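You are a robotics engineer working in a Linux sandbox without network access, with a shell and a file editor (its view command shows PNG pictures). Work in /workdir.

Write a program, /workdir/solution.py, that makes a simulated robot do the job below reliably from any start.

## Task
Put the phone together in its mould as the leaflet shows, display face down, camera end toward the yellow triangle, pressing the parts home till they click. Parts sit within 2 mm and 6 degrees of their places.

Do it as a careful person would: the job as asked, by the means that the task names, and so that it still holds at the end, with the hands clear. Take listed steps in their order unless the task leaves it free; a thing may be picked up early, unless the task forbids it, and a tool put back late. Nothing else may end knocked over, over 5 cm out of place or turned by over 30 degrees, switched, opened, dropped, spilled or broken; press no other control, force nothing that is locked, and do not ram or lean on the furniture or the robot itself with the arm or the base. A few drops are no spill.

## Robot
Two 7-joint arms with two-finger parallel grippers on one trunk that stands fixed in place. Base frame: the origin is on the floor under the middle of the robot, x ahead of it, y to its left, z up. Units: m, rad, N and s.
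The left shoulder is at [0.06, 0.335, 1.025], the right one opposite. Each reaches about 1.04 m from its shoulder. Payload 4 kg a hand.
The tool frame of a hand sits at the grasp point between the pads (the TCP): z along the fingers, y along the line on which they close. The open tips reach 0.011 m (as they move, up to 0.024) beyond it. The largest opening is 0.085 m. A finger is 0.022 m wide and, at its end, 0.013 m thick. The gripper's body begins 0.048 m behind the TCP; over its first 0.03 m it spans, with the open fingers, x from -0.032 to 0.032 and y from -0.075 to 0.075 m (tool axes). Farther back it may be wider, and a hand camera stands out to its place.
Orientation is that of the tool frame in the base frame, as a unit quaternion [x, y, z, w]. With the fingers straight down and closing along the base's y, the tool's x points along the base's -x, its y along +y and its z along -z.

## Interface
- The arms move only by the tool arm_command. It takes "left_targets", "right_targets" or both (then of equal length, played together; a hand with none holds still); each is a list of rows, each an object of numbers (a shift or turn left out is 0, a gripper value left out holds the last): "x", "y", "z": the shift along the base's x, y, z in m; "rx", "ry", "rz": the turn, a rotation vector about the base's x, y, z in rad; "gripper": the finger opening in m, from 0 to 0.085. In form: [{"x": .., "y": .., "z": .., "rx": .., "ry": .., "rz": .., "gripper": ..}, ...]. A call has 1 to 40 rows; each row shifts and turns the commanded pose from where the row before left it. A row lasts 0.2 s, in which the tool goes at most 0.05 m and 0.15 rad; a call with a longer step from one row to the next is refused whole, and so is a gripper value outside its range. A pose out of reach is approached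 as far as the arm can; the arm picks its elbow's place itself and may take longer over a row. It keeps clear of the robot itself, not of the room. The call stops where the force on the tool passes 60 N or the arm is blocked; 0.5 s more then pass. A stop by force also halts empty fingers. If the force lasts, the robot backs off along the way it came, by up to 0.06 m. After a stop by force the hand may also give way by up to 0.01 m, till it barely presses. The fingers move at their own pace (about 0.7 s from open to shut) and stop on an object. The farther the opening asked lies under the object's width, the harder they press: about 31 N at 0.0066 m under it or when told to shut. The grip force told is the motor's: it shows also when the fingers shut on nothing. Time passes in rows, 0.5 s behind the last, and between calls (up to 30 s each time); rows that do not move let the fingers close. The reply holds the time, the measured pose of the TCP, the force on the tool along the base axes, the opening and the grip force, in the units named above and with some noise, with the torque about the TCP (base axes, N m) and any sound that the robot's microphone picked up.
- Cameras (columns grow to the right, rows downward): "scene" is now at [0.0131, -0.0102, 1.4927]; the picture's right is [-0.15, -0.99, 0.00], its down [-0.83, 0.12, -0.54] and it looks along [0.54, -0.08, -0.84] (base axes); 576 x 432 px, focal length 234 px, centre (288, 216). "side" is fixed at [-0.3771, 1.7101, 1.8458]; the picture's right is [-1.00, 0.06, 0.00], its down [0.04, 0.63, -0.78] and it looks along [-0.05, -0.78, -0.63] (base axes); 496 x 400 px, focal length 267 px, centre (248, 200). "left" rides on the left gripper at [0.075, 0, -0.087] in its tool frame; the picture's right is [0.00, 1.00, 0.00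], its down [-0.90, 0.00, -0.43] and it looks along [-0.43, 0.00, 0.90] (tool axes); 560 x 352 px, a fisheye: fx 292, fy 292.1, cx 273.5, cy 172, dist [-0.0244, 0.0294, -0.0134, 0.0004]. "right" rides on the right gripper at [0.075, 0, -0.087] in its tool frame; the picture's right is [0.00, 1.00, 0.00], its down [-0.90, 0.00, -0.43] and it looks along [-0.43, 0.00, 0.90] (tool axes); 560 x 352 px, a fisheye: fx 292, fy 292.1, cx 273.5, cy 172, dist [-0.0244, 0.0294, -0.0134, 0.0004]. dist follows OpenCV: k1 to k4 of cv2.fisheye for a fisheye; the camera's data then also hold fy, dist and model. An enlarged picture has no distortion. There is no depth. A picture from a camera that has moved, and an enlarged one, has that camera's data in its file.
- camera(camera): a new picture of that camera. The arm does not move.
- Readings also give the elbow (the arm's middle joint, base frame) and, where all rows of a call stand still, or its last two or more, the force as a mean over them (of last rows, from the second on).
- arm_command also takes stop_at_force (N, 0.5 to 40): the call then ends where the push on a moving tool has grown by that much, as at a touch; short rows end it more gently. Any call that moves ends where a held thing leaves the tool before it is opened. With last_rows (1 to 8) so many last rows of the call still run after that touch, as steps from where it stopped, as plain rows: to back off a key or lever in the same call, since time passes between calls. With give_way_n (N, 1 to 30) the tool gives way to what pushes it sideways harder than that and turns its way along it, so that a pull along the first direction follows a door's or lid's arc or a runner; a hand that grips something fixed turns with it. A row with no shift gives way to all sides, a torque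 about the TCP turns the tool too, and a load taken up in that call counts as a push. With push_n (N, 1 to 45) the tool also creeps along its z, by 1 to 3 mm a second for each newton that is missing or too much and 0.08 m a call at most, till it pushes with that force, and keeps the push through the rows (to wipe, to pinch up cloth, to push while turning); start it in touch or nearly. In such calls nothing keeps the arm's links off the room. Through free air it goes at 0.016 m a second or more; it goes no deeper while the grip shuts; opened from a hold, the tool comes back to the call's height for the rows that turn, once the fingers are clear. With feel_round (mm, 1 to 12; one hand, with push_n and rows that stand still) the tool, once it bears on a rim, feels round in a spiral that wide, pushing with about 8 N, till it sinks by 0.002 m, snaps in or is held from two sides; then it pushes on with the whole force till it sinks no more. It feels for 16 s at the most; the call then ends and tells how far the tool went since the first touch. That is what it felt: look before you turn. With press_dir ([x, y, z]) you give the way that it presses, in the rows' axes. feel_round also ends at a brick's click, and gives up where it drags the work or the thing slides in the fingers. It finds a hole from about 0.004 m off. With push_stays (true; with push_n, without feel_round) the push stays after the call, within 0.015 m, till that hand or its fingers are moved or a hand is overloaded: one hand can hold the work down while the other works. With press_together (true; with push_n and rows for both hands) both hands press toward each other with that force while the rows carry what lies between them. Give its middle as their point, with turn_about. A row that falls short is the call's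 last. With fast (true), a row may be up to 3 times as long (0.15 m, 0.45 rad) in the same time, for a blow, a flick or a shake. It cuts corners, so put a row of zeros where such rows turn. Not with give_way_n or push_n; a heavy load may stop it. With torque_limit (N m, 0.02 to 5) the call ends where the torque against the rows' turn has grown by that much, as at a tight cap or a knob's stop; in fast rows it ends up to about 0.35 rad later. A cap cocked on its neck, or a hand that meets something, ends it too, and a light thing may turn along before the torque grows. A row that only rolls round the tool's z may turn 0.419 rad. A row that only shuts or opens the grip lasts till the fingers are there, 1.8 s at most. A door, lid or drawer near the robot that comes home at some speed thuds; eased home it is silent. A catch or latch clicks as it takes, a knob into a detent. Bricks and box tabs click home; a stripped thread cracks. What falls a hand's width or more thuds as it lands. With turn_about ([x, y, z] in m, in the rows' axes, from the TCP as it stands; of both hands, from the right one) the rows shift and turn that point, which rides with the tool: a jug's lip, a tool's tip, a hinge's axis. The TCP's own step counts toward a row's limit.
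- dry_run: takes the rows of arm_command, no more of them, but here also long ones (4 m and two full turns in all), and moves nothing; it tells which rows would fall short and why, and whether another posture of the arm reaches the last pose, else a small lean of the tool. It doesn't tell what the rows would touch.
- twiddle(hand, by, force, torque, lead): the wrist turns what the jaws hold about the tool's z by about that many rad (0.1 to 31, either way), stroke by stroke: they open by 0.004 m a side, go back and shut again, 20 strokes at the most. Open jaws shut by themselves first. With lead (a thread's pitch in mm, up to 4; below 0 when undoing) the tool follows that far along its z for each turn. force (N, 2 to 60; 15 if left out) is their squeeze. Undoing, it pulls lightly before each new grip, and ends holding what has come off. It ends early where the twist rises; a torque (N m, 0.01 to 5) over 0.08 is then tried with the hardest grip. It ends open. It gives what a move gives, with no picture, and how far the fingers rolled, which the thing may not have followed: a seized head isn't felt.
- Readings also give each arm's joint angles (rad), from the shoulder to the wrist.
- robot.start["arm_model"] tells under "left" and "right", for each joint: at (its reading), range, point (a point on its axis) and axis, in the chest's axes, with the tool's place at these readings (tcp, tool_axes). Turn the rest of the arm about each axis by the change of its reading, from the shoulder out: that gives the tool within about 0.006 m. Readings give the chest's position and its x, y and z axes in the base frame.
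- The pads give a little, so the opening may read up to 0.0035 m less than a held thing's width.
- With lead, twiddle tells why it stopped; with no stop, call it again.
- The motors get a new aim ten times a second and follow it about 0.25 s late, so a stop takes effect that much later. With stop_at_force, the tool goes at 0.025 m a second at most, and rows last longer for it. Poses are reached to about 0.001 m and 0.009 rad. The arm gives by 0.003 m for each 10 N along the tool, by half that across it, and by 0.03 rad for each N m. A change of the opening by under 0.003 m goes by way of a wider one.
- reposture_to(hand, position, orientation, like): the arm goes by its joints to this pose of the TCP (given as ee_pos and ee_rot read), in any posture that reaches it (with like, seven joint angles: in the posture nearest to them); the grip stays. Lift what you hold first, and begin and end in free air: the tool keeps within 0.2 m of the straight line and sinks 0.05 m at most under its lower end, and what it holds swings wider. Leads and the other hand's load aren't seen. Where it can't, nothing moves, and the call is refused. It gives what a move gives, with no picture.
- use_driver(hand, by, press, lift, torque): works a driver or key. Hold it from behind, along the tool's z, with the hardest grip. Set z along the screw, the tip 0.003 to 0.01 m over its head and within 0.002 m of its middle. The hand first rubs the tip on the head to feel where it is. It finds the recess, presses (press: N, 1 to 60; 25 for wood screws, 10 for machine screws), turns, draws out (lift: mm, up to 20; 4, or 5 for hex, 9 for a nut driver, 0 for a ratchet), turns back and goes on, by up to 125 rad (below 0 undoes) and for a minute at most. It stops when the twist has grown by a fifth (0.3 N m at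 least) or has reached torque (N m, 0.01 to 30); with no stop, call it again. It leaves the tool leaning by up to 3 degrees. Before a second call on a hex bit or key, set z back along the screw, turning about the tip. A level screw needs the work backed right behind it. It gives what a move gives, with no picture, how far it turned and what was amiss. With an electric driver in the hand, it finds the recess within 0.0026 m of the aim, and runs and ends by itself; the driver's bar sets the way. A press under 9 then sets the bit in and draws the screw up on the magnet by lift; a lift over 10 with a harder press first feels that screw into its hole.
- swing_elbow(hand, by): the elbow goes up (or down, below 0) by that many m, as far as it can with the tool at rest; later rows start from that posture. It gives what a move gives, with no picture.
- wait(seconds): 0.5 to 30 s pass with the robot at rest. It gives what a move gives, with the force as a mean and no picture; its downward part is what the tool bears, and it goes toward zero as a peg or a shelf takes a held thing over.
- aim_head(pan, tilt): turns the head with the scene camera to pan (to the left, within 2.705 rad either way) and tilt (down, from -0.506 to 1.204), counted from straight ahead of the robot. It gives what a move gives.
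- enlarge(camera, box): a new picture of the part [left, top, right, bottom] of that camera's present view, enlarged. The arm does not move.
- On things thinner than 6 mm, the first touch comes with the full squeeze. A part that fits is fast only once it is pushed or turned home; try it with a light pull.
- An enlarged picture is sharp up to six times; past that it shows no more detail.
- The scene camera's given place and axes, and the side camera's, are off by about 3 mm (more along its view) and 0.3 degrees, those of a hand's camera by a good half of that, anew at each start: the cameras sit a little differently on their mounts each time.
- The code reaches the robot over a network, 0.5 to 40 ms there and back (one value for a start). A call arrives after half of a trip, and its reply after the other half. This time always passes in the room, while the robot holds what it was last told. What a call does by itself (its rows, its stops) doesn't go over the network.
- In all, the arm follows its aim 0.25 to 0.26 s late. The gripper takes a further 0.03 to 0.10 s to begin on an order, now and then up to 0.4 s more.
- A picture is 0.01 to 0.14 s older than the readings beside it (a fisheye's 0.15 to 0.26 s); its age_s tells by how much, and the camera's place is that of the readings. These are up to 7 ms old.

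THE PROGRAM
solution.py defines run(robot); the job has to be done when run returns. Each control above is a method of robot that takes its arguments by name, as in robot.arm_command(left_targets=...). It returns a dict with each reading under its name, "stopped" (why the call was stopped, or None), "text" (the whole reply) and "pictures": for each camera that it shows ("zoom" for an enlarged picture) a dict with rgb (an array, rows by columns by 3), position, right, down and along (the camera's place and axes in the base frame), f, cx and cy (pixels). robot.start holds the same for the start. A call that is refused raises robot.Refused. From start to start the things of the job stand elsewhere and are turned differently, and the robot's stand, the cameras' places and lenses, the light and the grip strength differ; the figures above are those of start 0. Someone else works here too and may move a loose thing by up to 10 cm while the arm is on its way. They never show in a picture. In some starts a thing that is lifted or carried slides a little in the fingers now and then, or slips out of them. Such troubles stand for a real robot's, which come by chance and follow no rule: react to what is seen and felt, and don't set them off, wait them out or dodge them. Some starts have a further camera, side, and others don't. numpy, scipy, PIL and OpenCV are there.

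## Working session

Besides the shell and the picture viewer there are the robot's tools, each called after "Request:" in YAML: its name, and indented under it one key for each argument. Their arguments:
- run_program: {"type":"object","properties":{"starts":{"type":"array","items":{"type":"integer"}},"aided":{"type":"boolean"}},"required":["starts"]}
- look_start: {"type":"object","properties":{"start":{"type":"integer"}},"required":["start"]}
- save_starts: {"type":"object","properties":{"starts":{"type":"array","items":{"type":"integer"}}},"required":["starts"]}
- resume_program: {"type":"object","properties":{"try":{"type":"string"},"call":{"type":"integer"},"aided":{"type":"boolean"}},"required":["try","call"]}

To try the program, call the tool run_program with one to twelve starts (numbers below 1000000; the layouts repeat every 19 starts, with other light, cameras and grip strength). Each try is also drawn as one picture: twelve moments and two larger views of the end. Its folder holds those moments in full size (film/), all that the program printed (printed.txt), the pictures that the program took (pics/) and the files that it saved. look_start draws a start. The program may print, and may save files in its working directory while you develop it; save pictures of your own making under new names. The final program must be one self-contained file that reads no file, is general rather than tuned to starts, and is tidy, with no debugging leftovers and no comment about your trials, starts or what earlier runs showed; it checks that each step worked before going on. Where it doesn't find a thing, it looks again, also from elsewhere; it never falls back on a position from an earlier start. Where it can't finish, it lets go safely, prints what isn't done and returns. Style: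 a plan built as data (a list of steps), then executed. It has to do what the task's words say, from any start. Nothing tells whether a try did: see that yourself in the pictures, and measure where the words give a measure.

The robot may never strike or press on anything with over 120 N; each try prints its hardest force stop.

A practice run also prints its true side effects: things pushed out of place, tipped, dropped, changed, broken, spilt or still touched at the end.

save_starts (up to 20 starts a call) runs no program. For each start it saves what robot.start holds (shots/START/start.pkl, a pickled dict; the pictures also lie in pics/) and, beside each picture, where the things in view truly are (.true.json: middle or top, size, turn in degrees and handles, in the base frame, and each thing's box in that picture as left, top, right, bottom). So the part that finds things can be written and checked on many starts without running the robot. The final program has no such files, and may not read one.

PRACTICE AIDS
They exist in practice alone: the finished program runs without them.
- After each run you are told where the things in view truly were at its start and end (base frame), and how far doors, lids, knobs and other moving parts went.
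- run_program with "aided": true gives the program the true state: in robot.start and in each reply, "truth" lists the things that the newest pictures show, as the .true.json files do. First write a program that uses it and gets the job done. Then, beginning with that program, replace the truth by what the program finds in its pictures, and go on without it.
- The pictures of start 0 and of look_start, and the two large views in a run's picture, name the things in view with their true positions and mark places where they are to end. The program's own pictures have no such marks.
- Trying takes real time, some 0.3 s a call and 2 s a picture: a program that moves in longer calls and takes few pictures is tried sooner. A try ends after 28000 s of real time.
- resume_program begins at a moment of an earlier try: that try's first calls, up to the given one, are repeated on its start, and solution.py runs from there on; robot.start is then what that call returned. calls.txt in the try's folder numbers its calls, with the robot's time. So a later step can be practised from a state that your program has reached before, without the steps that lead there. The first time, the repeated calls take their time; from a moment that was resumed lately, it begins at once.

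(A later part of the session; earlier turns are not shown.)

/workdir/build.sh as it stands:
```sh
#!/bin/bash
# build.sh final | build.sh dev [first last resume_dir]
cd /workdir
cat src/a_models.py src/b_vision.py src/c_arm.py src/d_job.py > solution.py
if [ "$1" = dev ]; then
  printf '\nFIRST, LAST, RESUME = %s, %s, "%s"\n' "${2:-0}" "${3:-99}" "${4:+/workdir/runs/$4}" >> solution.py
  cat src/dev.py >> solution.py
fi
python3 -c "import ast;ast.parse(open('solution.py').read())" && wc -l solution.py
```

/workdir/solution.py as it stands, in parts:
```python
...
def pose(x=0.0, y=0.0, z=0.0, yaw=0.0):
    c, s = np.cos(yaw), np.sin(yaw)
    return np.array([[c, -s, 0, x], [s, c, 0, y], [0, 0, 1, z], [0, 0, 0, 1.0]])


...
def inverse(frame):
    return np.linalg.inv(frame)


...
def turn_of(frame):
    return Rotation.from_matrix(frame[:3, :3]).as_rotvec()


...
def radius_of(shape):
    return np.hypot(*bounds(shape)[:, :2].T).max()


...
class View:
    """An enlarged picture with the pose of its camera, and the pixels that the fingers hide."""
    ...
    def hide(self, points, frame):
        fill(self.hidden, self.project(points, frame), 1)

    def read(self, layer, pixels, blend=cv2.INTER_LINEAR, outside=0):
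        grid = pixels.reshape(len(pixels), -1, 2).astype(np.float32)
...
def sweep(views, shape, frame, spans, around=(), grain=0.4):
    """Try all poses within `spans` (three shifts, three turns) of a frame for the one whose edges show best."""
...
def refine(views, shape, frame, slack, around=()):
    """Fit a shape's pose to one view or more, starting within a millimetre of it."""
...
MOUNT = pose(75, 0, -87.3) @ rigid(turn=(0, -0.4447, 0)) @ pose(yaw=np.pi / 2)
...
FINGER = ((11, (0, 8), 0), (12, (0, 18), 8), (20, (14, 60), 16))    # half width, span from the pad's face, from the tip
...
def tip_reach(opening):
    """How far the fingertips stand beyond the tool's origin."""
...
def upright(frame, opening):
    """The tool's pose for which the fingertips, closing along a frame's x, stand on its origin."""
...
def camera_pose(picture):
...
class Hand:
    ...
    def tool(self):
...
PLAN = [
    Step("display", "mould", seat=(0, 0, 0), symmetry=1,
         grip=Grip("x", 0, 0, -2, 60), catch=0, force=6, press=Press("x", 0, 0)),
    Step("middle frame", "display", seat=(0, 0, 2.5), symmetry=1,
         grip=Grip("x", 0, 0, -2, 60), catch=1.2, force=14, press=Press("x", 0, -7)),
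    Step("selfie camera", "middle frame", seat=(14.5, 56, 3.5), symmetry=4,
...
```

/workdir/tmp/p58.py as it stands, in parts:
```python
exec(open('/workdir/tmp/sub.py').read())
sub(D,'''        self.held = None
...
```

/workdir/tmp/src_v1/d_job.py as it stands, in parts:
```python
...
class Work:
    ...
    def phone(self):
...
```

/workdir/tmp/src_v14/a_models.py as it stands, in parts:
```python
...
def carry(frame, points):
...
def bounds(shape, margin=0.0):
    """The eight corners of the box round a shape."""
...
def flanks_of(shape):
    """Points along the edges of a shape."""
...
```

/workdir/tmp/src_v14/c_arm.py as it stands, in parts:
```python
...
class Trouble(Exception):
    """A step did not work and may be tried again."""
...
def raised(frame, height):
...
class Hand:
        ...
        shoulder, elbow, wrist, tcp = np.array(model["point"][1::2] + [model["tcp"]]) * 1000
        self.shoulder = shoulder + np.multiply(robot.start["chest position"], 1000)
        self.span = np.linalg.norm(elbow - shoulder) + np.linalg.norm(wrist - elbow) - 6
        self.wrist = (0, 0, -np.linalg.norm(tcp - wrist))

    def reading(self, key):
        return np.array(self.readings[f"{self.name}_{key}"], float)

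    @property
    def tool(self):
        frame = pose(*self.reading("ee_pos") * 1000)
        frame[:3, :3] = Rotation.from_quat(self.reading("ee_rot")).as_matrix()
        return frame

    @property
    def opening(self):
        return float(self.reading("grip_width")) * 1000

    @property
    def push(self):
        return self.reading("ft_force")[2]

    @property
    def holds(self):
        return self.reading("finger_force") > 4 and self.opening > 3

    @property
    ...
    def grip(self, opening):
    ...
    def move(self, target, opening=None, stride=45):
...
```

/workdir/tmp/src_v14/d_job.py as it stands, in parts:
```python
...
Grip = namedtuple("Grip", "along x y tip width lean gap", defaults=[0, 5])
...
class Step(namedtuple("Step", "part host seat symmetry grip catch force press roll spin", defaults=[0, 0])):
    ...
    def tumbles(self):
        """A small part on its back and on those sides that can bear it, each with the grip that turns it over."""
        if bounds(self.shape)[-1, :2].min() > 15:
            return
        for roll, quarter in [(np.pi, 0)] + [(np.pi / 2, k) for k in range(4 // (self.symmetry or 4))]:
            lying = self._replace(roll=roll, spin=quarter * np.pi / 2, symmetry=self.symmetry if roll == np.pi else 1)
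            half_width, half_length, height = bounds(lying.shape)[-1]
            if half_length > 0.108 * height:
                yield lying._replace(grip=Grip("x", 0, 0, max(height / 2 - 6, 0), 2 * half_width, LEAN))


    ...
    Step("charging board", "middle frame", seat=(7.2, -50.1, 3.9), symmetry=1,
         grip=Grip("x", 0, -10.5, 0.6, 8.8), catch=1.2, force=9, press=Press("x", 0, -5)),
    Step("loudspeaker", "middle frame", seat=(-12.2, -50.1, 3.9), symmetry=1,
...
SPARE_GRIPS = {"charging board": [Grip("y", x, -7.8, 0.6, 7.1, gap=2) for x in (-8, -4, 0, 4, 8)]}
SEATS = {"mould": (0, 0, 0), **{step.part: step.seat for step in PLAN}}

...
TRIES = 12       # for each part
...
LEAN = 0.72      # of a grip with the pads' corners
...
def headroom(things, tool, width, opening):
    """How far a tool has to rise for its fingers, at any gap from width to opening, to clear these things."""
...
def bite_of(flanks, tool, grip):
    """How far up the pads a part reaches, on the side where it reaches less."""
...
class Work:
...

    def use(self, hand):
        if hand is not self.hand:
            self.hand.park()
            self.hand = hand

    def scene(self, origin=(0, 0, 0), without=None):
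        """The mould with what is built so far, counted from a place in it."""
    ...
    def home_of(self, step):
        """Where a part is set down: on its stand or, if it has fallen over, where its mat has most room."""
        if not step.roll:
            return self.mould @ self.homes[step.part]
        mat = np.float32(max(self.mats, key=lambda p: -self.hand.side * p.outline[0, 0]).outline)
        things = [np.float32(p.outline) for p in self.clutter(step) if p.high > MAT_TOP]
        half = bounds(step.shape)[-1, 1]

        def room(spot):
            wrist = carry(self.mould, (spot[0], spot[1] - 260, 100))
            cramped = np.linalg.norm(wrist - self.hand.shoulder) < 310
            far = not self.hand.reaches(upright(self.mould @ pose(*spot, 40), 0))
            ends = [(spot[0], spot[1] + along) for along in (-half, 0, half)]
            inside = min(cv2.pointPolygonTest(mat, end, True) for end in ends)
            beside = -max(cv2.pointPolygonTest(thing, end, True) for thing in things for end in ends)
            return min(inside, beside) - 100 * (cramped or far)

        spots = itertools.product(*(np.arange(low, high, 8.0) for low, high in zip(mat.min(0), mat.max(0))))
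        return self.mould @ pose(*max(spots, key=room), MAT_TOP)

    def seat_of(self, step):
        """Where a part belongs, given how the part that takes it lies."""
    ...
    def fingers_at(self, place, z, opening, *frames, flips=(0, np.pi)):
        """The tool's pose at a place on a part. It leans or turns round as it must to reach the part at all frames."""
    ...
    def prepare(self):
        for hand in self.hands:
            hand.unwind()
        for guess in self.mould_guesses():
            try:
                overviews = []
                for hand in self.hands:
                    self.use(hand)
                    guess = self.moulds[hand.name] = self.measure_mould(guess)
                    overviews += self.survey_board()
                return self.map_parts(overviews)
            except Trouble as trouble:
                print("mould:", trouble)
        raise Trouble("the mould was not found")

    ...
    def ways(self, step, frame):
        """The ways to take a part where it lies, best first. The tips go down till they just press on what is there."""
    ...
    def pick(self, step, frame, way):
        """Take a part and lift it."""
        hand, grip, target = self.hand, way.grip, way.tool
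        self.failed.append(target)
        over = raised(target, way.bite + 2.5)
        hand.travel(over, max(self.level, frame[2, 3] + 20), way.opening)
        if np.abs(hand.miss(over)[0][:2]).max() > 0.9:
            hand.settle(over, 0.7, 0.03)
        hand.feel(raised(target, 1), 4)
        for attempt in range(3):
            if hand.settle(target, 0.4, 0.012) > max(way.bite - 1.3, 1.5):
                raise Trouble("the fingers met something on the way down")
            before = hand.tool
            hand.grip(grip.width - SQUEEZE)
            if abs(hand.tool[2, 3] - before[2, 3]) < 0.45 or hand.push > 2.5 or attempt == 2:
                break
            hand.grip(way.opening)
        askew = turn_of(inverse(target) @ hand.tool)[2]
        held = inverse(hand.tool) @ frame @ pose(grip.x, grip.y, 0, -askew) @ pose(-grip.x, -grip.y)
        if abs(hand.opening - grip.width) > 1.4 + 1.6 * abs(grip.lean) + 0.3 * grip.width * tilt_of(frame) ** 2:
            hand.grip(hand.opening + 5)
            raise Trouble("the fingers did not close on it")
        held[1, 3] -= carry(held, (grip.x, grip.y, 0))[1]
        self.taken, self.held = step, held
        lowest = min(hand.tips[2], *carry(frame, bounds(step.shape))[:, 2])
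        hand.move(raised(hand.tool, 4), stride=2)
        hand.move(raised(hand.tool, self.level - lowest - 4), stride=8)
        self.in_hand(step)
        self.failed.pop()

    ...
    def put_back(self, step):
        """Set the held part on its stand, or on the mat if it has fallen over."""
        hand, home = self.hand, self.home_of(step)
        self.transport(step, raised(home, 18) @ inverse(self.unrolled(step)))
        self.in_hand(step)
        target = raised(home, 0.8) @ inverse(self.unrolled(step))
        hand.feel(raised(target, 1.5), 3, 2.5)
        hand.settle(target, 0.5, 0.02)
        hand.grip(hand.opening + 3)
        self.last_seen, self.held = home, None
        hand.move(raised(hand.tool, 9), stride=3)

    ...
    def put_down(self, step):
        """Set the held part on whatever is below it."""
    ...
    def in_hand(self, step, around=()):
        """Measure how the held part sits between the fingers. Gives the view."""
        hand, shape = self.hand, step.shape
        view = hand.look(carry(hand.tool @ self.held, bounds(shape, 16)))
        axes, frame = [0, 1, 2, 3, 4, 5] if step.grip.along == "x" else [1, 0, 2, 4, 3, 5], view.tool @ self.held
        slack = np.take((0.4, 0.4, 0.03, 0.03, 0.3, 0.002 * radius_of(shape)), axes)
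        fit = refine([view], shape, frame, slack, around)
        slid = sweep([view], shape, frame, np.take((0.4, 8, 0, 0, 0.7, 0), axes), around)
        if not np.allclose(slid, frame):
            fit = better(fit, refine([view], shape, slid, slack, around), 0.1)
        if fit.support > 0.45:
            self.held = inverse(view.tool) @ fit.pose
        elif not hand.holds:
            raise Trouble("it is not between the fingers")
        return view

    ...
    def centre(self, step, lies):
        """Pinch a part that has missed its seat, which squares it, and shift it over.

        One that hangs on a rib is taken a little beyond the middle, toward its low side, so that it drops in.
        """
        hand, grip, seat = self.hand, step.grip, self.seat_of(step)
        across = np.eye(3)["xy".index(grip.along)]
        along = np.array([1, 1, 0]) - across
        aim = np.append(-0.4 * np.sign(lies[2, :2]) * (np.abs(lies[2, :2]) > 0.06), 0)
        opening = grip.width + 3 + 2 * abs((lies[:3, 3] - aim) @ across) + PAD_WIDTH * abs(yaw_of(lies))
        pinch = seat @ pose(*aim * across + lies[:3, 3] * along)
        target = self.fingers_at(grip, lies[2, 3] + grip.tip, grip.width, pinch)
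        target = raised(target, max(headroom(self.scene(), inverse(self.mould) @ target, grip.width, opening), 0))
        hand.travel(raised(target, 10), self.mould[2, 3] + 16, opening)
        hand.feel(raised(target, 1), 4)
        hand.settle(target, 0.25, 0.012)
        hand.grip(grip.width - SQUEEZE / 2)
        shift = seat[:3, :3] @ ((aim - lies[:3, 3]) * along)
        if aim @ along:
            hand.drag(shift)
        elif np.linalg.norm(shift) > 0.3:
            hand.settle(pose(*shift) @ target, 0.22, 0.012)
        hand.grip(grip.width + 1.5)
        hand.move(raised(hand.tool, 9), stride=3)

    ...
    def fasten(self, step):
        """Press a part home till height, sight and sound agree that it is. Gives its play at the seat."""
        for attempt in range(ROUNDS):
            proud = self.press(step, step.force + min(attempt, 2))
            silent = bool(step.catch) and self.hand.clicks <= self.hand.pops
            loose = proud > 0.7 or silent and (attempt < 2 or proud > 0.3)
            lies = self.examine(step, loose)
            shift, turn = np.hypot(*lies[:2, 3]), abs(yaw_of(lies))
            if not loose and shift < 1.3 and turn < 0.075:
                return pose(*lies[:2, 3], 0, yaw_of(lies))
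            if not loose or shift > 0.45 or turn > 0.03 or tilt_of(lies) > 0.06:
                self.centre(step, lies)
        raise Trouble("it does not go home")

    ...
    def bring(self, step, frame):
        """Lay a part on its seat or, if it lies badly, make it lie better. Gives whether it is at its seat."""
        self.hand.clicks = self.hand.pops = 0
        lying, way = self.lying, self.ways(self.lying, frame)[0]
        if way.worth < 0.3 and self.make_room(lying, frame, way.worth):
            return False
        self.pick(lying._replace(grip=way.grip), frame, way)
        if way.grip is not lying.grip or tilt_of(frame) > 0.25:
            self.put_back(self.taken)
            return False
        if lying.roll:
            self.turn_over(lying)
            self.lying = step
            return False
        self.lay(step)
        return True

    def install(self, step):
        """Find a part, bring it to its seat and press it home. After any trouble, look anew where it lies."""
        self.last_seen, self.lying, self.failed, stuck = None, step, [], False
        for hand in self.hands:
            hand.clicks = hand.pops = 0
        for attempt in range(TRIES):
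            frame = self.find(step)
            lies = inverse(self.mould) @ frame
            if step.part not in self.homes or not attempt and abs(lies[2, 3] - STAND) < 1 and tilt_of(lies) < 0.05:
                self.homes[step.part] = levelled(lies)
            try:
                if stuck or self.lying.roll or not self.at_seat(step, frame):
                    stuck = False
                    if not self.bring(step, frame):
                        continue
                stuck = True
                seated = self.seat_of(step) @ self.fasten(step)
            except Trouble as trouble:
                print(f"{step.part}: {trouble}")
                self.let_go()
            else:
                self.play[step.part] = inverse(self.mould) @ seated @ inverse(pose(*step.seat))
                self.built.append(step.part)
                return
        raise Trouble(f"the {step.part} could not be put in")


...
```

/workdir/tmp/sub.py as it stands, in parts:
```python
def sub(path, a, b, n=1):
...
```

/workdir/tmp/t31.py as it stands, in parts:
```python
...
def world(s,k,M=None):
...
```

View /workdir/tmp/m.png

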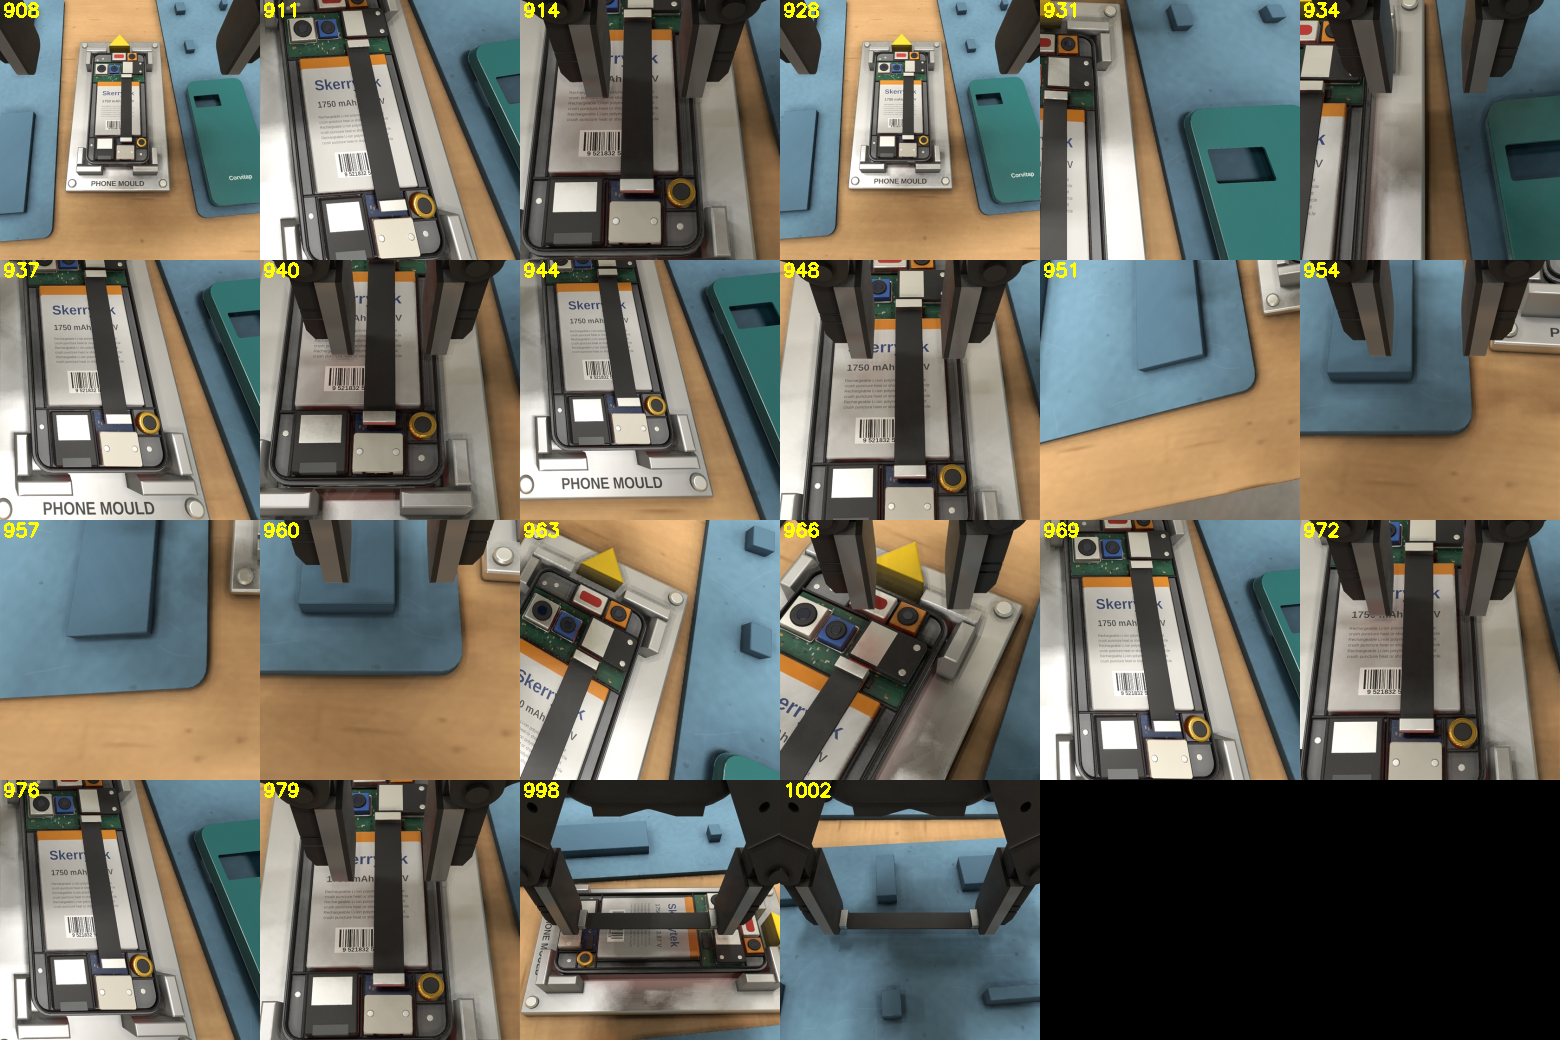

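```bash
cd /workdir && cat > tmp/t40.py <<'EOF'
import re, glob, collections, numpy as np
S = collections.defaultdict(list)
for f in sorted(glob.glob('runs/04[6-9]_*/log.txt') + glob.glob('runs/05*_*/log.txt')):
    if re.search('/(047|048|052|053|054)_', f): continue
    L = open(f).read().split('\n'); i = 0
    while i < len(L):
        if 'WAYS' in L[i]:
            j = i + 1; fits = []
            while j < len(L) and 'route' not in L[j] and 'WAYS' not in L[j] and not L[j].startswith('=='):
                m = re.search(r'in_hand (.*) s=([\d.]+) at \[(.*?)\] deg \[(.*?)\]', L[j])
                if m: fits.append((float(m[2]), m[1], np.array(m[4].split(), float)))
                j += 1
            if fits:
                b = fits[-1] if fits[-1][0] > fits[0][0] + 0.1 else fits[0]
                S[b[1]].append((b[0], np.hypot(*b[2][:2]), f[5:16]))
        i += 1
for k, v in S.items():
    print(f'{k:16s}', 'support', sorted(round(a[0], 2) for a in v)[:7], 'tilt', sorted((round(float(a[1]), 1) for a in v), reverse=True)[:7], len(v))
EOF
python3 tmp/t40.py
cat > tmp/t41.py <<'EOF'
import json, sys; sys.path.insert(0, '/workdir')
exec(open('/workdir/solution.py').read()); np.set_printoptions(precision=2, suppress=True)
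def load(run, n):
    p = json.load(open(f'runs/{run}/pics/{n:03d}_zoom.json')); p['rgb'] = cv2.imread(f'runs/{run}/pics/{n:03d}_zoom.png')[:, :, ::-1]
    c = camera_pose(p); return View(p, c, c @ inverse(MOUNT))
if __name__ == '__main__':
    step = PLAN[11]; shape = step.shape; g = step.grip
    for n in (875, 880, 885):
        v = load('057_start46', n); tool = v.tool
        held = inverse(upright(pose(g.x, g.y, g.tip, -np.pi / 2), 13))
        for sign, (hw, gaps, back) in itertools.product((-1, 1), FINGER):
            v.hide(list(itertools.product((-hw, hw), sign * np.add(gaps, 6.5), tip_reach(13) - np.array([back, back + 42]))), tool)
        f = sweep([v], shape, tool @ held, (4, 4, 0, 0, 0, 0), grain=0.6)
        slack = np.take((0.4, 0.4, 0.03, 0.03, 0.3, 0.002 * radius_of(shape)), [1, 0, 2, 4, 3, 5])
        fit = refine([v], shape, f, slack); print(n, 'plain', fit.support, np.degrees(turn_of(inverse(f) @ fit.pose)))
        f2 = sweep([v], shape, f, (1.2, 1.2, 0, 4, 0, 0)); fit = refine([v], shape, f2, slack); print('   rolled', fit.support, np.degrees(turn_of(inverse(f) @ fit.pose)), (inverse(f) @ fit.pose)[:3, 3])
    for n in (1689, 1701):
        v = load('057_start46', n); print(n, v.tool[:3, 3], v.tool[:3, :3].round(2))
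EOF
python3 tmp/t41.py
```

```text
display          support [0.65, 0.71, 0.72, 0.72, 0.73, 0.75, 0.76] tilt [0.5, 0.4, 0.4, 0.3, 0.3, 0.3, 0.2] 17
middle frame     support [0.45, 0.49, 0.53, 0.55, 0.56, 0.58, 0.6] tilt [0.4, 0.4, 0.4, 0.4, 0.3, 0.3, 0.3] 17
selfie camera    support [0.48, 0.49, 0.61, 0.65, 0.66, 0.67, 0.68] tilt [10.7, 5.1, 1.8, 1.2, 1.2, 1.2, 1.2] 18
earpiece         support [0.83, 0.88, 0.92, 0.92, 0.93, 0.93, 0.93] tilt [1.1, 1.0, 0.9, 0.7, 0.5, 0.5, 0.5] 15
main board       support [0.0, 0.46, 0.48, 0.51, 0.57, 0.6, 0.61] tilt [34.1, 26.5, 25.9, 24.8, 24.6, 10.1, 1.9] 24
wide camera      support [0.56, 0.56, 0.58, 0.64, 0.67, 0.67, 0.67] tilt [1.6, 1.4, 1.0, 0.9, 0.8, 0.7, 0.6] 15
main camera      support [0.57, 0.58, 0.6, 0.62, 0.66, 0.7, 0.71] tilt [1.2, 1.0, 0.9, 0.9, 0.9, 0.7, 0.7] 15
board cover      support [0.89, 0.92, 0.93, 0.94, 0.95, 0.96, 0.97] tilt [3.9, 3.8, 3.3, 2.2, 2.1, 1.8, 1.7] 16
vibration motor  support [0.82, 0.84, 0.86, 0.86, 0.87, 0.87, 0.89] tilt [2.1, 2.0, 1.8, 1.7, 1.6, 1.5, 1.5] 15
charging board   support [0.72, 0.79, 0.81, 0.81, 0.82, 0.82, 0.82] tilt [1.2, 0.5, 0.4, 0.4, 0.4, 0.4, 0.3] 19
loudspeaker      support [0.59, 0.78, 0.78, 0.85, 0.85, 0.85, 0.85] tilt [2.1, 1.4, 1.1, 1.1, 0.8, 0.8, 0.4] 15
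port cover       support [0.49, 0.58, 0.6, 0.73, 0.76, 0.79, 0.82] tilt [4.9, 4.4, 4.4, 4.3, 4.3, 4.3, 1.4] 16
battery          support [0.65, 0.65, 0.66, 0.69, 0.69, 0.69, 0.69] tilt [0.8, 0.7, 0.6, 0.6, 0.5, 0.5, 0.5] 16
link cable       support [0.76, 0.78, 0.87, 0.89, 0.9, 0.91, 0.92] tilt [0.1, 0.1, 0.1, 0.1, 0.1, 0.1, 0.1] 14
back             support [0.39, 0.48, 0.49, 0.55, 0.58, 0.61, 0.62] tilt [1.0, 0.7, 0.2, 0.2, 0.1, 0.1, 0.1] 14
lens cover       support [0.63, 0.84, 0.85, 0.85, 0.85, 0.85, 0.85] tilt [1.4, 1.4, 1.3, 1.2, 1.1, 1.0, 0.9] 15
tumbled          support [0.34, 0.51, 0.6, 0.76, 0.89] tilt [48.3, 15.2, 2.6, 0.3, 0.0] 5
875 plain 0.4897959183673469 [-0.32  0.   -0.  ]
   rolled 0.8461538461538461 [11.55 -0.   -0.01] [0.32 1.22 0.  ]
880 plain 0.46938775510204084 [ 0.24 -0.   -0.01]
   rolled 0.8098591549295775 [14.62 -0.01  0.  ] [-0.11  1.26  0.02]
885 plain 0.46258503401360546 [ 0.16 -0.   -0.01]
   rolled 0.7676056338028169 [11.29 -0.01  0.  ] [-0.23  1.05 -0.03]
1689 [450.98  25.74 810.67] [[-0.06  1.   -0.  ]
 [ 1.    0.06 -0.  ]
 [-0.   -0.   -1.  ]]
1701 [451.7   19.75 809.71] [[-0.05  1.   -0.04]
 [ 0.75  0.06  0.66]
 [ 0.66  0.   -0.75]]
```

```bash
cd /workdir && cat tmp/t31.py; cat tmp/e17.py; cat tmp/sub.py
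```

```text
import sys
sys.argv=['x','0']
exec(open('/workdir/tmp/t27.py').read())
L=pickle.load(open('/workdir/tmp/layouts.pkl','rb'))
AL={'display':'cleaned display','battery':'small battery','back':'phone back'}
def world(s,k,M=None):
    M0,T=L[s]; M=M0 if M is None else M
    r.start=pickle.load(open(f'/workdir/shots/{s}/start.pkl','rb')); w=Work(r); w.moulds=dict(left=M,right=M)
    for st in PLAN:
        t=T.get(AL.get(st.part,st.part))
        if t: w.homes[st.part]=inverse(M)@pose(t['centre'][0]*1000,t['centre'][1]*1000,753,np.radians(t['yaw']))
    for hand in w.hands: w.mats+=mat_of({n:h for n,h in w.homes.items() if h[0,3]*hand.side<0})
    w.play.update({n:np.eye(4) for n in SEATS}); w.built=['mould']+[p.part for p in PLAN[:k]]; w.hand=w.hands[int(w.homes[PLAN[k].part][0,3]>0)]; return w
if __name__=='__main__':
  w=world(1,12,pose(555,-15,758,-np.pi/2)); st=PLAN[12]
  for W in w.ways(st,pose(620,132,745,np.radians(-91)))[:400]:
    if W.grip.lean==0: print(f'{W.worth:.2f} b{W.bite:.2f}',W.grip.along,np.array(W.grip[1:]),f'tilt {np.pi-tilt_of(W.tool):.2f}')

class Done(Exception): pass
def _run(robot):
    w = Work(robot); w.prepare(); S = {s.part: s for s in PLAN}; w.play.update({n: np.eye(4) for n in SEATS})
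    truth = lambda name: [(carry(inverse(w.mould), np.multiply(e['centre'], 1000)).round(), e['yaw'], e['tilt']) for e in DEV['truth'] or [] if name in e['name']]
    k = int(abs(w.mould[0, 3] - 505) > 20 or abs(w.mould[1, 3] + 15) > 20)
    cases = CASES[k]
    for s in PLAN[:BUILD[k]]: w.install(s)
    guesses, find = Work.guesses, Work.find
    for name, x, y, z, yaw, roll in cases:
        step = S[name]; w.last_seen = None; DEV['step'] = name; Work.guesses, Work.find = guesses, find; print('== sabotage', name)
        try:
            frame = w.find(step); h = w.hand; width = 2 * bounds(SHAPES[name])[-1, 0]
            if not roll:
                w.pick(step, frame, w.ways(step, frame)[0]); t = w.mould @ pose(x, y, z, yaw) @ inverse(w.held)
                h.travel(t, w.level, stride=25); h.grip(h.opening + 4); w.held = None; h.move(raised(h.tool, 10), stride=3)
            else:
                t = upright(frame @ pose(z=2) @ rigid(turn=(0.78, 0, 0)) @ pose(z=-4), width)
                h.move(raised(t, 25), width + 6); h.feel(raised(t, 1), 4); h.settle(t, 0.5, 0.02); h.grip(width - SQUEEZE)
                h.move(raised(h.tool, 4), stride=2); h.move(raised(h.tool, 45), stride=8)
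                t = upright(w.mould @ pose(x, y, z, np.pi + yaw) @ rigid(turn=(0.78 - roll, 0, 0)), width)
                mid = upright(w.mould @ pose(x, y, 55, np.pi + yaw), width)
                h.move(mid); h.move(raised(t, 25)); h.feel(t, 4, 3); h.grip(width + 6); h.move(raised(h.tool, 35), stride=8); h.move(mid); h.unwind()
        except Trouble as e: print('T', name, e); w.held = None; w.let_go(); continue
        first = [w.mould @ pose(x, y, 20)]; c0 = DEV['calls']; story = []
        def g(self, step):
            if first: self.last_seen = first.pop()
            return guesses(self, step)
        def f(self, step):
            try:
                r = find(self, step); story.append(f'{np.degrees(self.lying.roll):.0f}'); return r
            finally: story.append(f'({truth(name)[0][2] if truth(name) else "?"})'); print('  SEEN', truth(name))
        def lay(self, step): self.put_back(step); raise Done()
        Work.guesses, Work.find, Work.lay = g, f, lay
        try: w.install(step)
        except Done: print('R', name, 'OK', DEV['calls'] - c0, ' '.join(story))
        except Trouble as e: print('R', name, 'FAILED', e, DEV['calls'] - c0, ' '.join(story))
    w.hand.park()
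TAIL = 30; TRIES = 6
def sub(path, a, b, n=1):
    s=open(path).read(); assert s.count(a)>=1, a; assert n==0 or s.count(a)==n, (s.count(a), a); open(path,'w').write(s.replace(a,b))
def cut(path, a, b, new=''):
    s=open(path).read(); i=s.index(a); j=s.index(b,i) if b else len(s); open(path,'w').write(s[:i]+new+s[j:])
A,B,C,D,DEV=['/workdir/src/'+n+'.py' for n in ('a_models','b_vision','c_arm','d_job','dev')]
```

```bash
cd /workdir && cat > tmp/t42.py <<'EOF'
exec(open('/workdir/tmp/t31.py').read().split("if __name__")[0])
for k, st in enumerate(PLAN):
    w = world(8, k); seat = w.seat_of(st); g = st.grip
    out = []
    for z in (0, st.catch):
        f = raised(seat, z); ws = w.ways(st, f)
        u = [W for W in ws if W.grip is g]
        out.append(f'z{z}: usual b{u[0].bite:.1f} best ' + ' | '.join(f'{W.worth:.1f} b{W.bite:.1f} {W.grip.along} {np.round(W.grip[1:6],1)}' for W in ws[:2]))
    print(f'{st.part:16s}', '\n                 '.join(out))
w = world(8, 11); st = PLAN[11]
for W in w.ways(st, w.seat_of(st) @ pose(yaw=0.1))[:24]: print(f'{W.worth:.2f} b{W.bite:.2f}', W.grip.along, np.array(W.grip[1:]), 'tips', carry(inverse(w.mould) @ W.tool, (0, 0, tip_reach(13))))
EOF
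python3 tmp/t42.py 2>&1 | tail -60; grep -h -B3 -A12 "CENTRED" runs/04[69]_*/log.txt runs/05[16]_*/log.txt | grep "examine(\|CENTRED\|ov.* examine" | sed 's/  */ /g' | cut -c1-130 | head -90
```

```text
display          z0: usual b4.0 best 4.2 b4.0 x [ 0  0 -2 60  0] | 3.0 b4.0 x [ 0.  0. -2. 60.  0.]
                 z0: usual b4.0 best 4.2 b4.0 x [ 0  0 -2 60  0] | 3.0 b4.0 x [ 0.  0. -2. 60.  0.]
middle frame     z0: usual b3.7 best 4.2 b3.7 x [ 0  0 -2 60  0] | 3.0 b3.7 x [ 0.  0. -2. 60.  0.]
                 z1.2: usual b4.9 best 4.2 b4.9 x [ 0  0 -2 60  0] | 3.0 b4.9 x [ 0.  0. -2. 60.  0.]
selfie camera    z0: usual b2.4 best 3.6 b2.4 x [ 0.   0.   0.2 10.   0. ] | 2.4 b2.4 x [-0. -0. -2. 10.  0.]
                 z0: usual b2.4 best 3.6 b2.4 x [ 0.   0.   0.2 10.   0. ] | 2.4 b2.4 x [-0. -0. -2. 10.  0.]
earpiece         z0: usual b2.0 best 3.2 b2.0 y [-3.   0.   0.6 10.   0. ] | 2.0 b2.0 y [-3.1  0.  -2.  10.   0. ]
                 z0: usual b2.0 best 3.2 b2.0 y [-3.   0.   0.6 10.   0. ] | 2.0 b2.0 y [-3.1  0.  -2.  10.   0. ]
main board       z0: usual b0.0 best -1.8 b0.0 x [ 0.  -1.  -2.4 54.   0. ] | -3.0 b0.0 x [ 0.  0. -2. 54.  0.]
                 z1.2: usual b1.1 best -0.7 b1.1 x [ 0.  -1.  -2.4 54.   0. ] | -1.9 b1.1 x [ 0.  0. -2. 54.  0.]
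wide camera      z0: usual b2.9 best 4.1 b2.9 x [ 0.   0.  -0.3  9.8  0. ] | 2.9 b2.9 x [ 0.   0.  -2.   9.8  0. ]
                 z1.2: usual b4.1 best 4.2 b4.1 x [ 0.   0.  -0.3  9.8  0. ] | 3.0 b4.1 x [ 0.   0.  -2.   9.8  0. ]
main camera      z0: usual b3.5 best 4.2 b3.5 y [-3.2  0.   0.2 12.8  0. ] | 3.0 b3.5 y [ 0.  -0.  -2.  12.8  0. ]
                 z1.2: usual b4.2 best 4.2 b4.2 y [-3.2  0.   0.2 12.8  0. ] | 3.0 b4.7 y [ 0.  -0.  -2.  12.8  0. ]
board cover      z0: usual b0.4 best 2.2 b2.4 y [16.5  0.  -2.  16.4  0. ] | -1.4 b0.4 y [ 0.5  0.  -1.2 16.4  0. ]
                 z1.2: usual b1.6 best 2.8 b3.6 y [16.5  0.  -2.  16.4  0. ] | -0.2 b1.6 y [ 0.5  0.  -1.2 16.4  0. ]
vibration motor  z0: usual b2.2 best 3.4 b2.2 x [0.  0.  0.4 9.2 0. ] | 2.4 b2.5 y [-9.6  0.  -2.   9.   0. ]
                 z0: usual b2.2 best 3.4 b2.2 x [0.  0.  0.4 9.2 0. ] | 2.4 b2.5 y [-9.6  0.  -2.   9.   0. ]
charging board   z0: usual b2.0 best 3.0 b2.0 x [  0.  -10.5   0.6   8.8   0. ] | 1.9 b2.0 y [-4.  -7.8  0.6  7.1  0. ]
                 z1.2: usual b3.0 best 4.0 b3.0 x [  0.  -10.5   0.6   8.8   0. ] | 2.9 b3.0 y [-4.  -7.8  0.6  7.1  0. ]
loudspeaker      z0: usual b2.9 best 4.1 b2.9 y [ 0.   0.   1.  21.4  0. ] | 2.9 b2.9 y [ 0.  -0.  -2.  21.5  0. ]
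                 z1.2: usual b3.5 best 4.2 b3.5 y [ 0.   0.   1.  21.4  0. ] | 3.0 b4.1 y [ 0.  -0.  -2.  21.5  0. ]
port cover       z0: usual b1.2 best -0.6 b1.2 y [ 1.5  0.   0.5 13.   0. ] | -1.8 b1.2 y [ 3.3  0.  -2.  13.   0. ]
                 z1.2: usual b2.4 best 3.6 b2.4 y [ 1.5  0.   0.5 13.   0. ] | 2.4 b2.4 y [ 3.3  0.  -2.  13.   0. ]
battery          z0: usual b2.8 best 4.0 b2.8 x [ 0.   0.   0.8 44.   0. ] | 2.8 b2.8 x [ 0.  0. -2. 44.  0.]
                 z1.2: usual b3.6 best 4.2 b3.6 x [ 0.   0.   0.8 44.   0. ] | 3.0 b4.0 x [ 0.  0. -2. 44.  0.]
link cable       z0: usual b0.9 best -0.9 b0.9 x [ 0.   0.  -0.8 11.   0. ] | -2.1 b0.9 x [ 0.   0.1  0.9 11.   0. ]
                 z1.2: usual b2.1 best 3.3 b2.1 x [ 0.   0.  -0.8 11.   0. ] | 2.1 b2.1 x [ 0.   0.1  0.9 11.   0. ]
back             z0: usual b4.9 best 4.2 b4.9 x [ 0  0  2 60  0] | 3.0 b6.9 x [ 0.  0. -2. 60.  0.]
                 z1.2: usual b4.9 best 4.2 b4.9 x [ 0  0  2 60  0] | 3.0 b8.1 x [ 0.  0. -2. 60.  0.]
lens cover       z0: usual b2.4 best 3.6 b2.4 y [ 0.   0.  -1.2 18.   0. ] | 2.4 b2.4 x [-0. -0. -2. 31.  0.]
                 z1.2: usual b3.6 best 4.2 b3.6 y [ 0.   0.  -1.2 18.   0. ] | 3.0 b3.6 x [-0. -0. -2. 31.  0.]
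-1.32 b0.50 y [ 1.5  0.   0.5 13.   0.   5. ] tips [  8.69 -54.25   7.6 ]
-1.85 b1.20 y [ 3.3  0.  -2.  13.   0.   5. ] tips [ 10.48 -54.07   6.9 ]
-1.90 b1.20 y [ 6.6  0.  -2.  13.   0.   5. ] tips [ 13.77 -53.74   6.9 ]
-1.95 b1.20 y [ 9.9  0.  -2.  13.   0.   5. ] tips [ 17.05 -53.41   6.9 ]
-2.00 b1.20 y [13.2  0.  -2.  13.   0.   5. ] tips [ 20.33 -53.08   6.9 ]
-2.50 b0.50 x [ 0.   0.  -2.  16.4  0.   5. ] tips [  7.2  -54.4    7.76]
-2.52 b0.60 x [ 0.   -7.67 -2.   16.4   0.    5.  ] tips [  7.97 -62.03   7.66]
-2.56 b0.50 x [ 0.   -3.83 -2.   16.4   0.    5.  ] tips [  7.58 -58.21   7.76]
-2.56 b0.50 x [ 0.    3.83 -2.   16.4   0.    5.  ] tips [  6.82 -50.59   7.76]
-2.62 b0.50 x [ 0.    7.67 -2.   16.4   0.    5.  ] tips [  6.43 -46.77   7.76]
-2.62 b1.51 y [-3.3   0.   -2.   13.    0.72  5.  ] tips [ 12.15 -53.9   14.15]
-2.62 b1.51 y [ 3.3   0.   -2.   13.   -0.72  5.  ] tips [  2.25 -54.9   14.15]
-2.69 b1.39 y [ 0.    0.   -2.   13.   -0.72  5.  ] tips [ -1.03 -55.23  14.15]
-2.69 b1.39 y [ 0.    0.   -2.   13.    0.72  5.  ] tips [ 15.43 -53.57  14.15]
-2.69 b1.44 y [-3.3   0.   -2.   13.   -0.72  5.  ] tips [ -4.31 -55.56  14.15]
-2.69 b1.44 y [ 3.3   0.   -2.   13.    0.72  5.  ] tips [ 18.71 -53.24  14.15]
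-2.70 b0.30 y [ 0.  0. -2. 13.  0.  5.] tips [  7.2 -54.4   7.8]
-2.75 b0.30 y [-3.3  0.  -2.  13.   0.   5. ] tips [  3.92 -54.73   7.8 ]
-2.77 b0.40 x [  0.  -11.5  -2.   16.4   0.    5. ] tips [  8.35 -65.84   7.66]
-2.80 b0.30 y [-6.6  0.  -2.  13.   0.   5. ] tips [  0.63 -55.06   7.8 ]
-2.85 b0.30 y [-9.9  0.  -2.  13.   0.   5. ] tips [ -2.65 -55.39   7.8 ]
-2.87 b0.30 x [-0.  11.5 -2.  16.4  0.   5. ] tips [  6.05 -42.96   7.76]
-2.90 b0.30 y [-13.2   0.   -2.   13.    0.    5. ] tips [ -5.93 -55.72   7.8 ]
-3.68 b0.40 x [ 0.    0.   -2.   16.4   0.72  5.  ] tips [  6.37 -46.14  15.12]
 [290] centre(21): CENTRED
 ov73 examine selfie camera s=0.95 at [14.04 56.36 3.5 ] deg [ 0.44 -0.03 0.4 ] moved [0.03 0.18 0. ]
 [306] examine(3): LIES [ 0.1 -0.32 0. ] deg [ 0.44 -0.03 0.38]
 [964] centre(11): CENTRED
 ov229 examine link cable s=0.87 at [ 9.01 -7.51 5.8 ] deg [-0.02 -0. -0.74] moved [-0.03 -0.12 -0. ]
 [985] examine(4): LIES [-0.85 -0.34 -0. ] deg [-0.02 -0. -0.9 ]
 [882] centre(21): CENTRED
 ov231 examine link cable s=0.94 at [10.18 -7.41 4.61] deg [ 0.41 -0.3 -0.68] moved [ 0.08 0.05 -0.17]
 [901] examine(6): LIES [ 0.17 -0.24 -1.19] deg [ 0.41 -0.3 -0.49]
 [250] centre(11): CENTRED
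 ov70 examine selfie camera s=0.93 at [15.3 55.7 3.5] deg [0.34 0.02 0.14] moved [ 0.17 -0.09 0. ]
 [265] examine(3): LIES [ 0.37 -0.34 0. ] deg [0.34 0.02 0.39]
 [936] centre(7): CENTRED
 ov240 examine link cable s=0.87 at [ 9.89 -7.96 5.8 ] deg [-0.02 0. -0.45] moved [ 0.15 -0.28 -0. ]
 [953] examine(3): LIES [-0.22 -0.49 -0. ] deg [-0.02 0. -0.19]
 [272] centre(12): CENTRED
 ov99 examine selfie camera s=0.96 at [14.07 56.39 3.5 ] deg [0.51 0. 0.3 ] moved [0.07 0.01 0. ]
 [287] examine(3): LIES [ 0.19 -0.34 0. ] deg [0.51 0. 0.35]
 [290] centre(15): CENTRED
 ov99 examine selfie camera s=0.96 at [14.26 57.07 3.5 ] deg [0.34 0.03 0.49] moved [0.06 0. 0. ]
 [304] examine(3): LIES [-0.15 0.18 0. ] deg [0.34 0.03 0.53]
 [692] centre(14): CENTRED
 ov220 examine charging board s=0.90 at [ 6.58 -49.83 3.9 ] deg [ 0.11 0.01 -0.78] moved [-0.03 0.22 0. ]
 [704] examine(3): LIES [ 0.01 -0.37 0. ] deg [ 0.11 0.01 -0.86]
 [273] centre(14): CENTRED
 ov100 examine selfie camera s=0.94 at [14.53 57.1 3.5 ] deg [ 0.37 -0.06 0.52] moved [-0.14 0.19 0. ]
 [289] examine(3): LIES [-0.01 0.14 0. ] deg [ 0.37 -0.06 0.49]
 [170] centre(17): CENTRED
 ov70 examine display s=0.86 at [ 0.14 0.38 -0.01] deg [-0.15 -0.02 -0.07] moved [ 0.12 0.2 -0.01]
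 [184] examine(4): LIES [ 0.12 0.39 -0.01] deg [-0.15 -0.02 -0.06]
 [294] centre(16): CENTRED
 ov95 examine selfie camera s=0.91 at [14.95 55.87 3.5 ] deg [ 0.48 -0.05 0.4 ] moved [0. 0.21 0. ]
 [312] examine(3): LIES [0.35 0.12 0. ] deg [ 0.48 -0.05 0.49]
 [416] centre(20): CENTRED
 ov120 examine earpiece s=1.00 at [ 0.72 56.87 3.5 ] deg [-0. -0.61 0.42] moved [-0. -0.06 0. ]
 [434] examine(3): LIES [0.01 0.21 0. ] deg [-0. -0.61 0.24]
 [775] centre(9): CENTRED
 ov212 examine vibration motor s=0.88 at [ 21.76 -44.75 3.5 ] deg [-0.19 0.06 -0.06] moved [ 0.22 0.18 -0. ]
 [791] examine(3): LIES [ 0.42 -0.37 -0. ] deg [-0.19 0.06 -0.1 ]
 [1122] centre(30): CENTRED
 ov305 examine link cable s=0.89 at [ 9.22 -8.08 6.23] deg [-0.91 0.55 -0.42] moved [-0.2 -0.14 0.23]
 [1142] examine(6): LIES [-0.29 -0.91 0.43] deg [-0.91 0.55 -0.36]
 [1149] centre(7): CENTRED
 ov307 examine link cable s=0.92 at [ 8.8 -7.63 5.8 ] deg [-0.02 -0. -0.52] moved [ 0.04 -0.08 -0. ]
 [1165] examine(3): LIES [-0.41 -0.55 -0. ] deg [-0.02 -0. -0.37]
 [257] centre(19): CENTRED
 ov93 examine selfie camera s=0.93 at [13.53 56.31 3.5 ] deg [ 0.41 -0.05 0.51] moved [-0.04 0.13 0. ]
 [273] examine(3): LIES [-0.2 -0.33 0. ] deg [ 0.41 -0.05 0.25]
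 [590] centre(17): CENTRED
 ov196 examine vibration motor s=0.96 at [ 22.24 -43.63 3.5 ] deg [-0.24 0.06 0.26] moved [-0.1 -0.15 -0. ]
 [606] examine(3): LIES [ 0.17 -0.25 -0. ] deg [-0.24 0.06 0.12]
```

```bash
cd /workdir && cat > tmp/p60.py <<'EOF'
exec(open('/workdir/tmp/sub.py').read())
sub(D, '''        if bounds(self.shape)[-1, :2].min() > 15:
            return
        for roll, quarter in [(np.pi, 0)] + [(np.pi / 2, k) for k in range(4 // (self.symmetry or 4))]:
''', '''        half_x, half_y = bounds(self.shape)[-1, :2]
        if min(half_x, half_y) > 15:
            return
        on_its_back = (np.pi, int(half_y > 2 * half_x))      # a strip is rolled about its length
        for roll, quarter in [on_its_back] + [(np.pi / 2, k) for k in range(4 // (self.symmetry or 4))]:
''')
sub(D, 'grip=Grip("x", 0, -10.5, 0.6, 8.8), catch', 'grip=Grip("x", 0, -10.5, 0.8, 8.8, gap=2.5), catch')
sub(D, '''SEATS = {"mould"''', '''# For parts whose neighbours keep the usual grip from reaching them at their seats.
PINCHES = {"board cover": Grip("y", 16.5, 0, -1.2, 16.4), "port cover": Grip("y", -3, 0, 0.5, 13, -LEAN)}
SEATS = {"mould"''')
sub(D, '''        half = bounds(step.shape)[-1, 1]

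''', '''        rim = list(itertools.product(*((-half, 0, half) for half in bounds(step.shape)[-1, :2])))

''')
sub(D, '''            ends = [(spot[0], spot[1] + along) for along in (-half, 0, half)]
''', '''            ends = [(spot[0] + x, spot[1] + y) for x, y in rim]
''')
sub(D, '''        hand.move(raised(hand.tool, 4), stride=2)
        hand.move(raised(hand.tool, self.level - lowest - 4), stride=8)
''', '''        for lift, stride in ((4, 2), (self.level - lowest - 4, 8)):
            if self.latched:
                self.put_down(step)
                raise Trouble("it has clicked home between the fingers")
            hand.move(raised(hand.tool, lift), stride=stride)
''')
sub(D, '''    def use(self, hand):
''', '''    @property
    def latched(self):
        """Whether the present part was heard to click in, so that lifting it would lift the phone."""
        return sum(hand.clicks - hand.pops for hand in self.hands) > 0

    def listen_anew(self):
        for hand in self.hands:
            hand.clicks = hand.pops = 0

    def use(self, hand):
''')
sub(D, '''        self.last_seen, self.held = home, None
''', '''        self.last_seen, self.held, self.failed = home, None, []
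''')
sub(D, "np.take((0.4, 8, 0, 0, 0.7, 0), axes)", "np.take((0.8, 8, 0, 0, 2.8, 0), axes)")
sub(D, "hand, grip, seat = self.hand, step.grip, self.seat_of(step)", "hand, grip, seat = self.hand, PINCHES.get(step.part, step.grip), self.seat_of(step)")
sub(D, '''        target = raised(target, max(headroom(self.scene(), inverse(self.mould) @ target, grip.width, opening), 0))
''', '''        rise = headroom(self.scene(), inverse(self.mould) @ target, grip.width + 2 * abs(grip.lean), opening)
        target = raised(target, max(rise, 0))
''')
sub(D, "silent = bool(step.catch) and self.hand.clicks <= self.hand.pops", "silent = bool(step.catch) and not self.latched")
sub(D, '''            if not loose and shift < 1.3 and turn < 0.075:
''', '''            leeway = 1.35 if self.latched and attempt else 1
            if not loose and shift < 1.3 * leeway and turn < 0.075 * leeway:
''')
sub(D, '''        self.hand.clicks = self.hand.pops = 0
        lying''', '''        self.listen_anew()
        lying''')
sub(D, '''        for hand in self.hands:
            hand.clicks = hand.pops = 0
        for attempt in range(TRIES):''', '''        self.listen_anew()
        for attempt in range(TRIES):''')
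sub(D, "if stuck or self.lying.roll or", "if stuck and not self.latched or self.lying.roll or")
EOF
python3 tmp/p60.py && ./build.sh final && cat > tmp/t43.py <<'EOF'
exec(open('/workdir/tmp/t31.py').read().split("if __name__")[0])
import time
st = PLAN[11]
for s in (8, 15, 1):
  w = world(s, 11); seat = w.seat_of(st)
  for g in (Grip("y", -3, 0, .5, 13, -LEAN), Grip("y", 3, 0, .5, 13, LEAN), Grip("y", -3, 0, .5, 13, LEAN), Grip("y", 3, 0, .5, 13, -LEAN), Grip("y", 0, 0, .5, 13, .35), Grip("y", 0, 0, .5, 13, -.35), Grip("y", -9.6, 0, .5, 13, .11), Grip("y", -9.6, 0, .5, 13, -.11), Grip("y", -7, 0, .5, 13, .2), Grip("y", -7, 0, .5, 13, -.2)):
    try: t = w.fingers_at(g, g.tip, 13, seat)
    except Trouble as e: print(g, e); continue
    rise = max(headroom(w.scene(), inverse(w.mould) @ t, 14.4, 18.5), 0); t = raised(t, rise)
    c = carry(inverse(seat) @ t, [(-11, 0, tip_reach(13)), (11, 0, tip_reach(13))])
    print(s, np.array(g[1:]), f'rise {rise:.1f} bite {bite_of(carry(seat, flanks_of(st.shape)), t, g):.1f} corners', c[0], c[1], 'axis', (inverse(seat) @ t)[:3, 2])
for s in (12, 0):
  for k, st in enumerate(PLAN):
    for ly in st.tumbles():
        w = world(s, k); t0 = time.time(); h = w.home_of(ly); W = w.ways(ly, h)[0]
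        print(s, st.part, f'{ly.roll:.1f} {ly.spin:.1f}', (inverse(w.mould) @ h)[:2, 3], 'usual' if W.grip is ly.grip else 'OTHER', f'{W.worth:.1f} b{W.bite:.1f} {time.time()-t0:.1f}s')
EOF
python3 tmp/t43.py
```

```text
1699 solution.pyTraceback (most recent call last):
  File "/workdir/tmp/t43.py", line 1, in <module>
    exec(open('/workdir/tmp/t31.py').read().split("if __name__")[0])
    ~~~~^^^^^^^^^^^^^^^^^^^^^^^^^^^^^^^^^^^^^^^^^^^^^^^^^^^^^^^^^^^^
  File "<string>", line 3, in <module>
  File "<string>", line 1, in <module>
  File "<string>", line 2, in <module>
  File "<string>", line 847, in <module>
NameError: name 'LEAN' is not defined. Did you mean: 'LEANS'?
```

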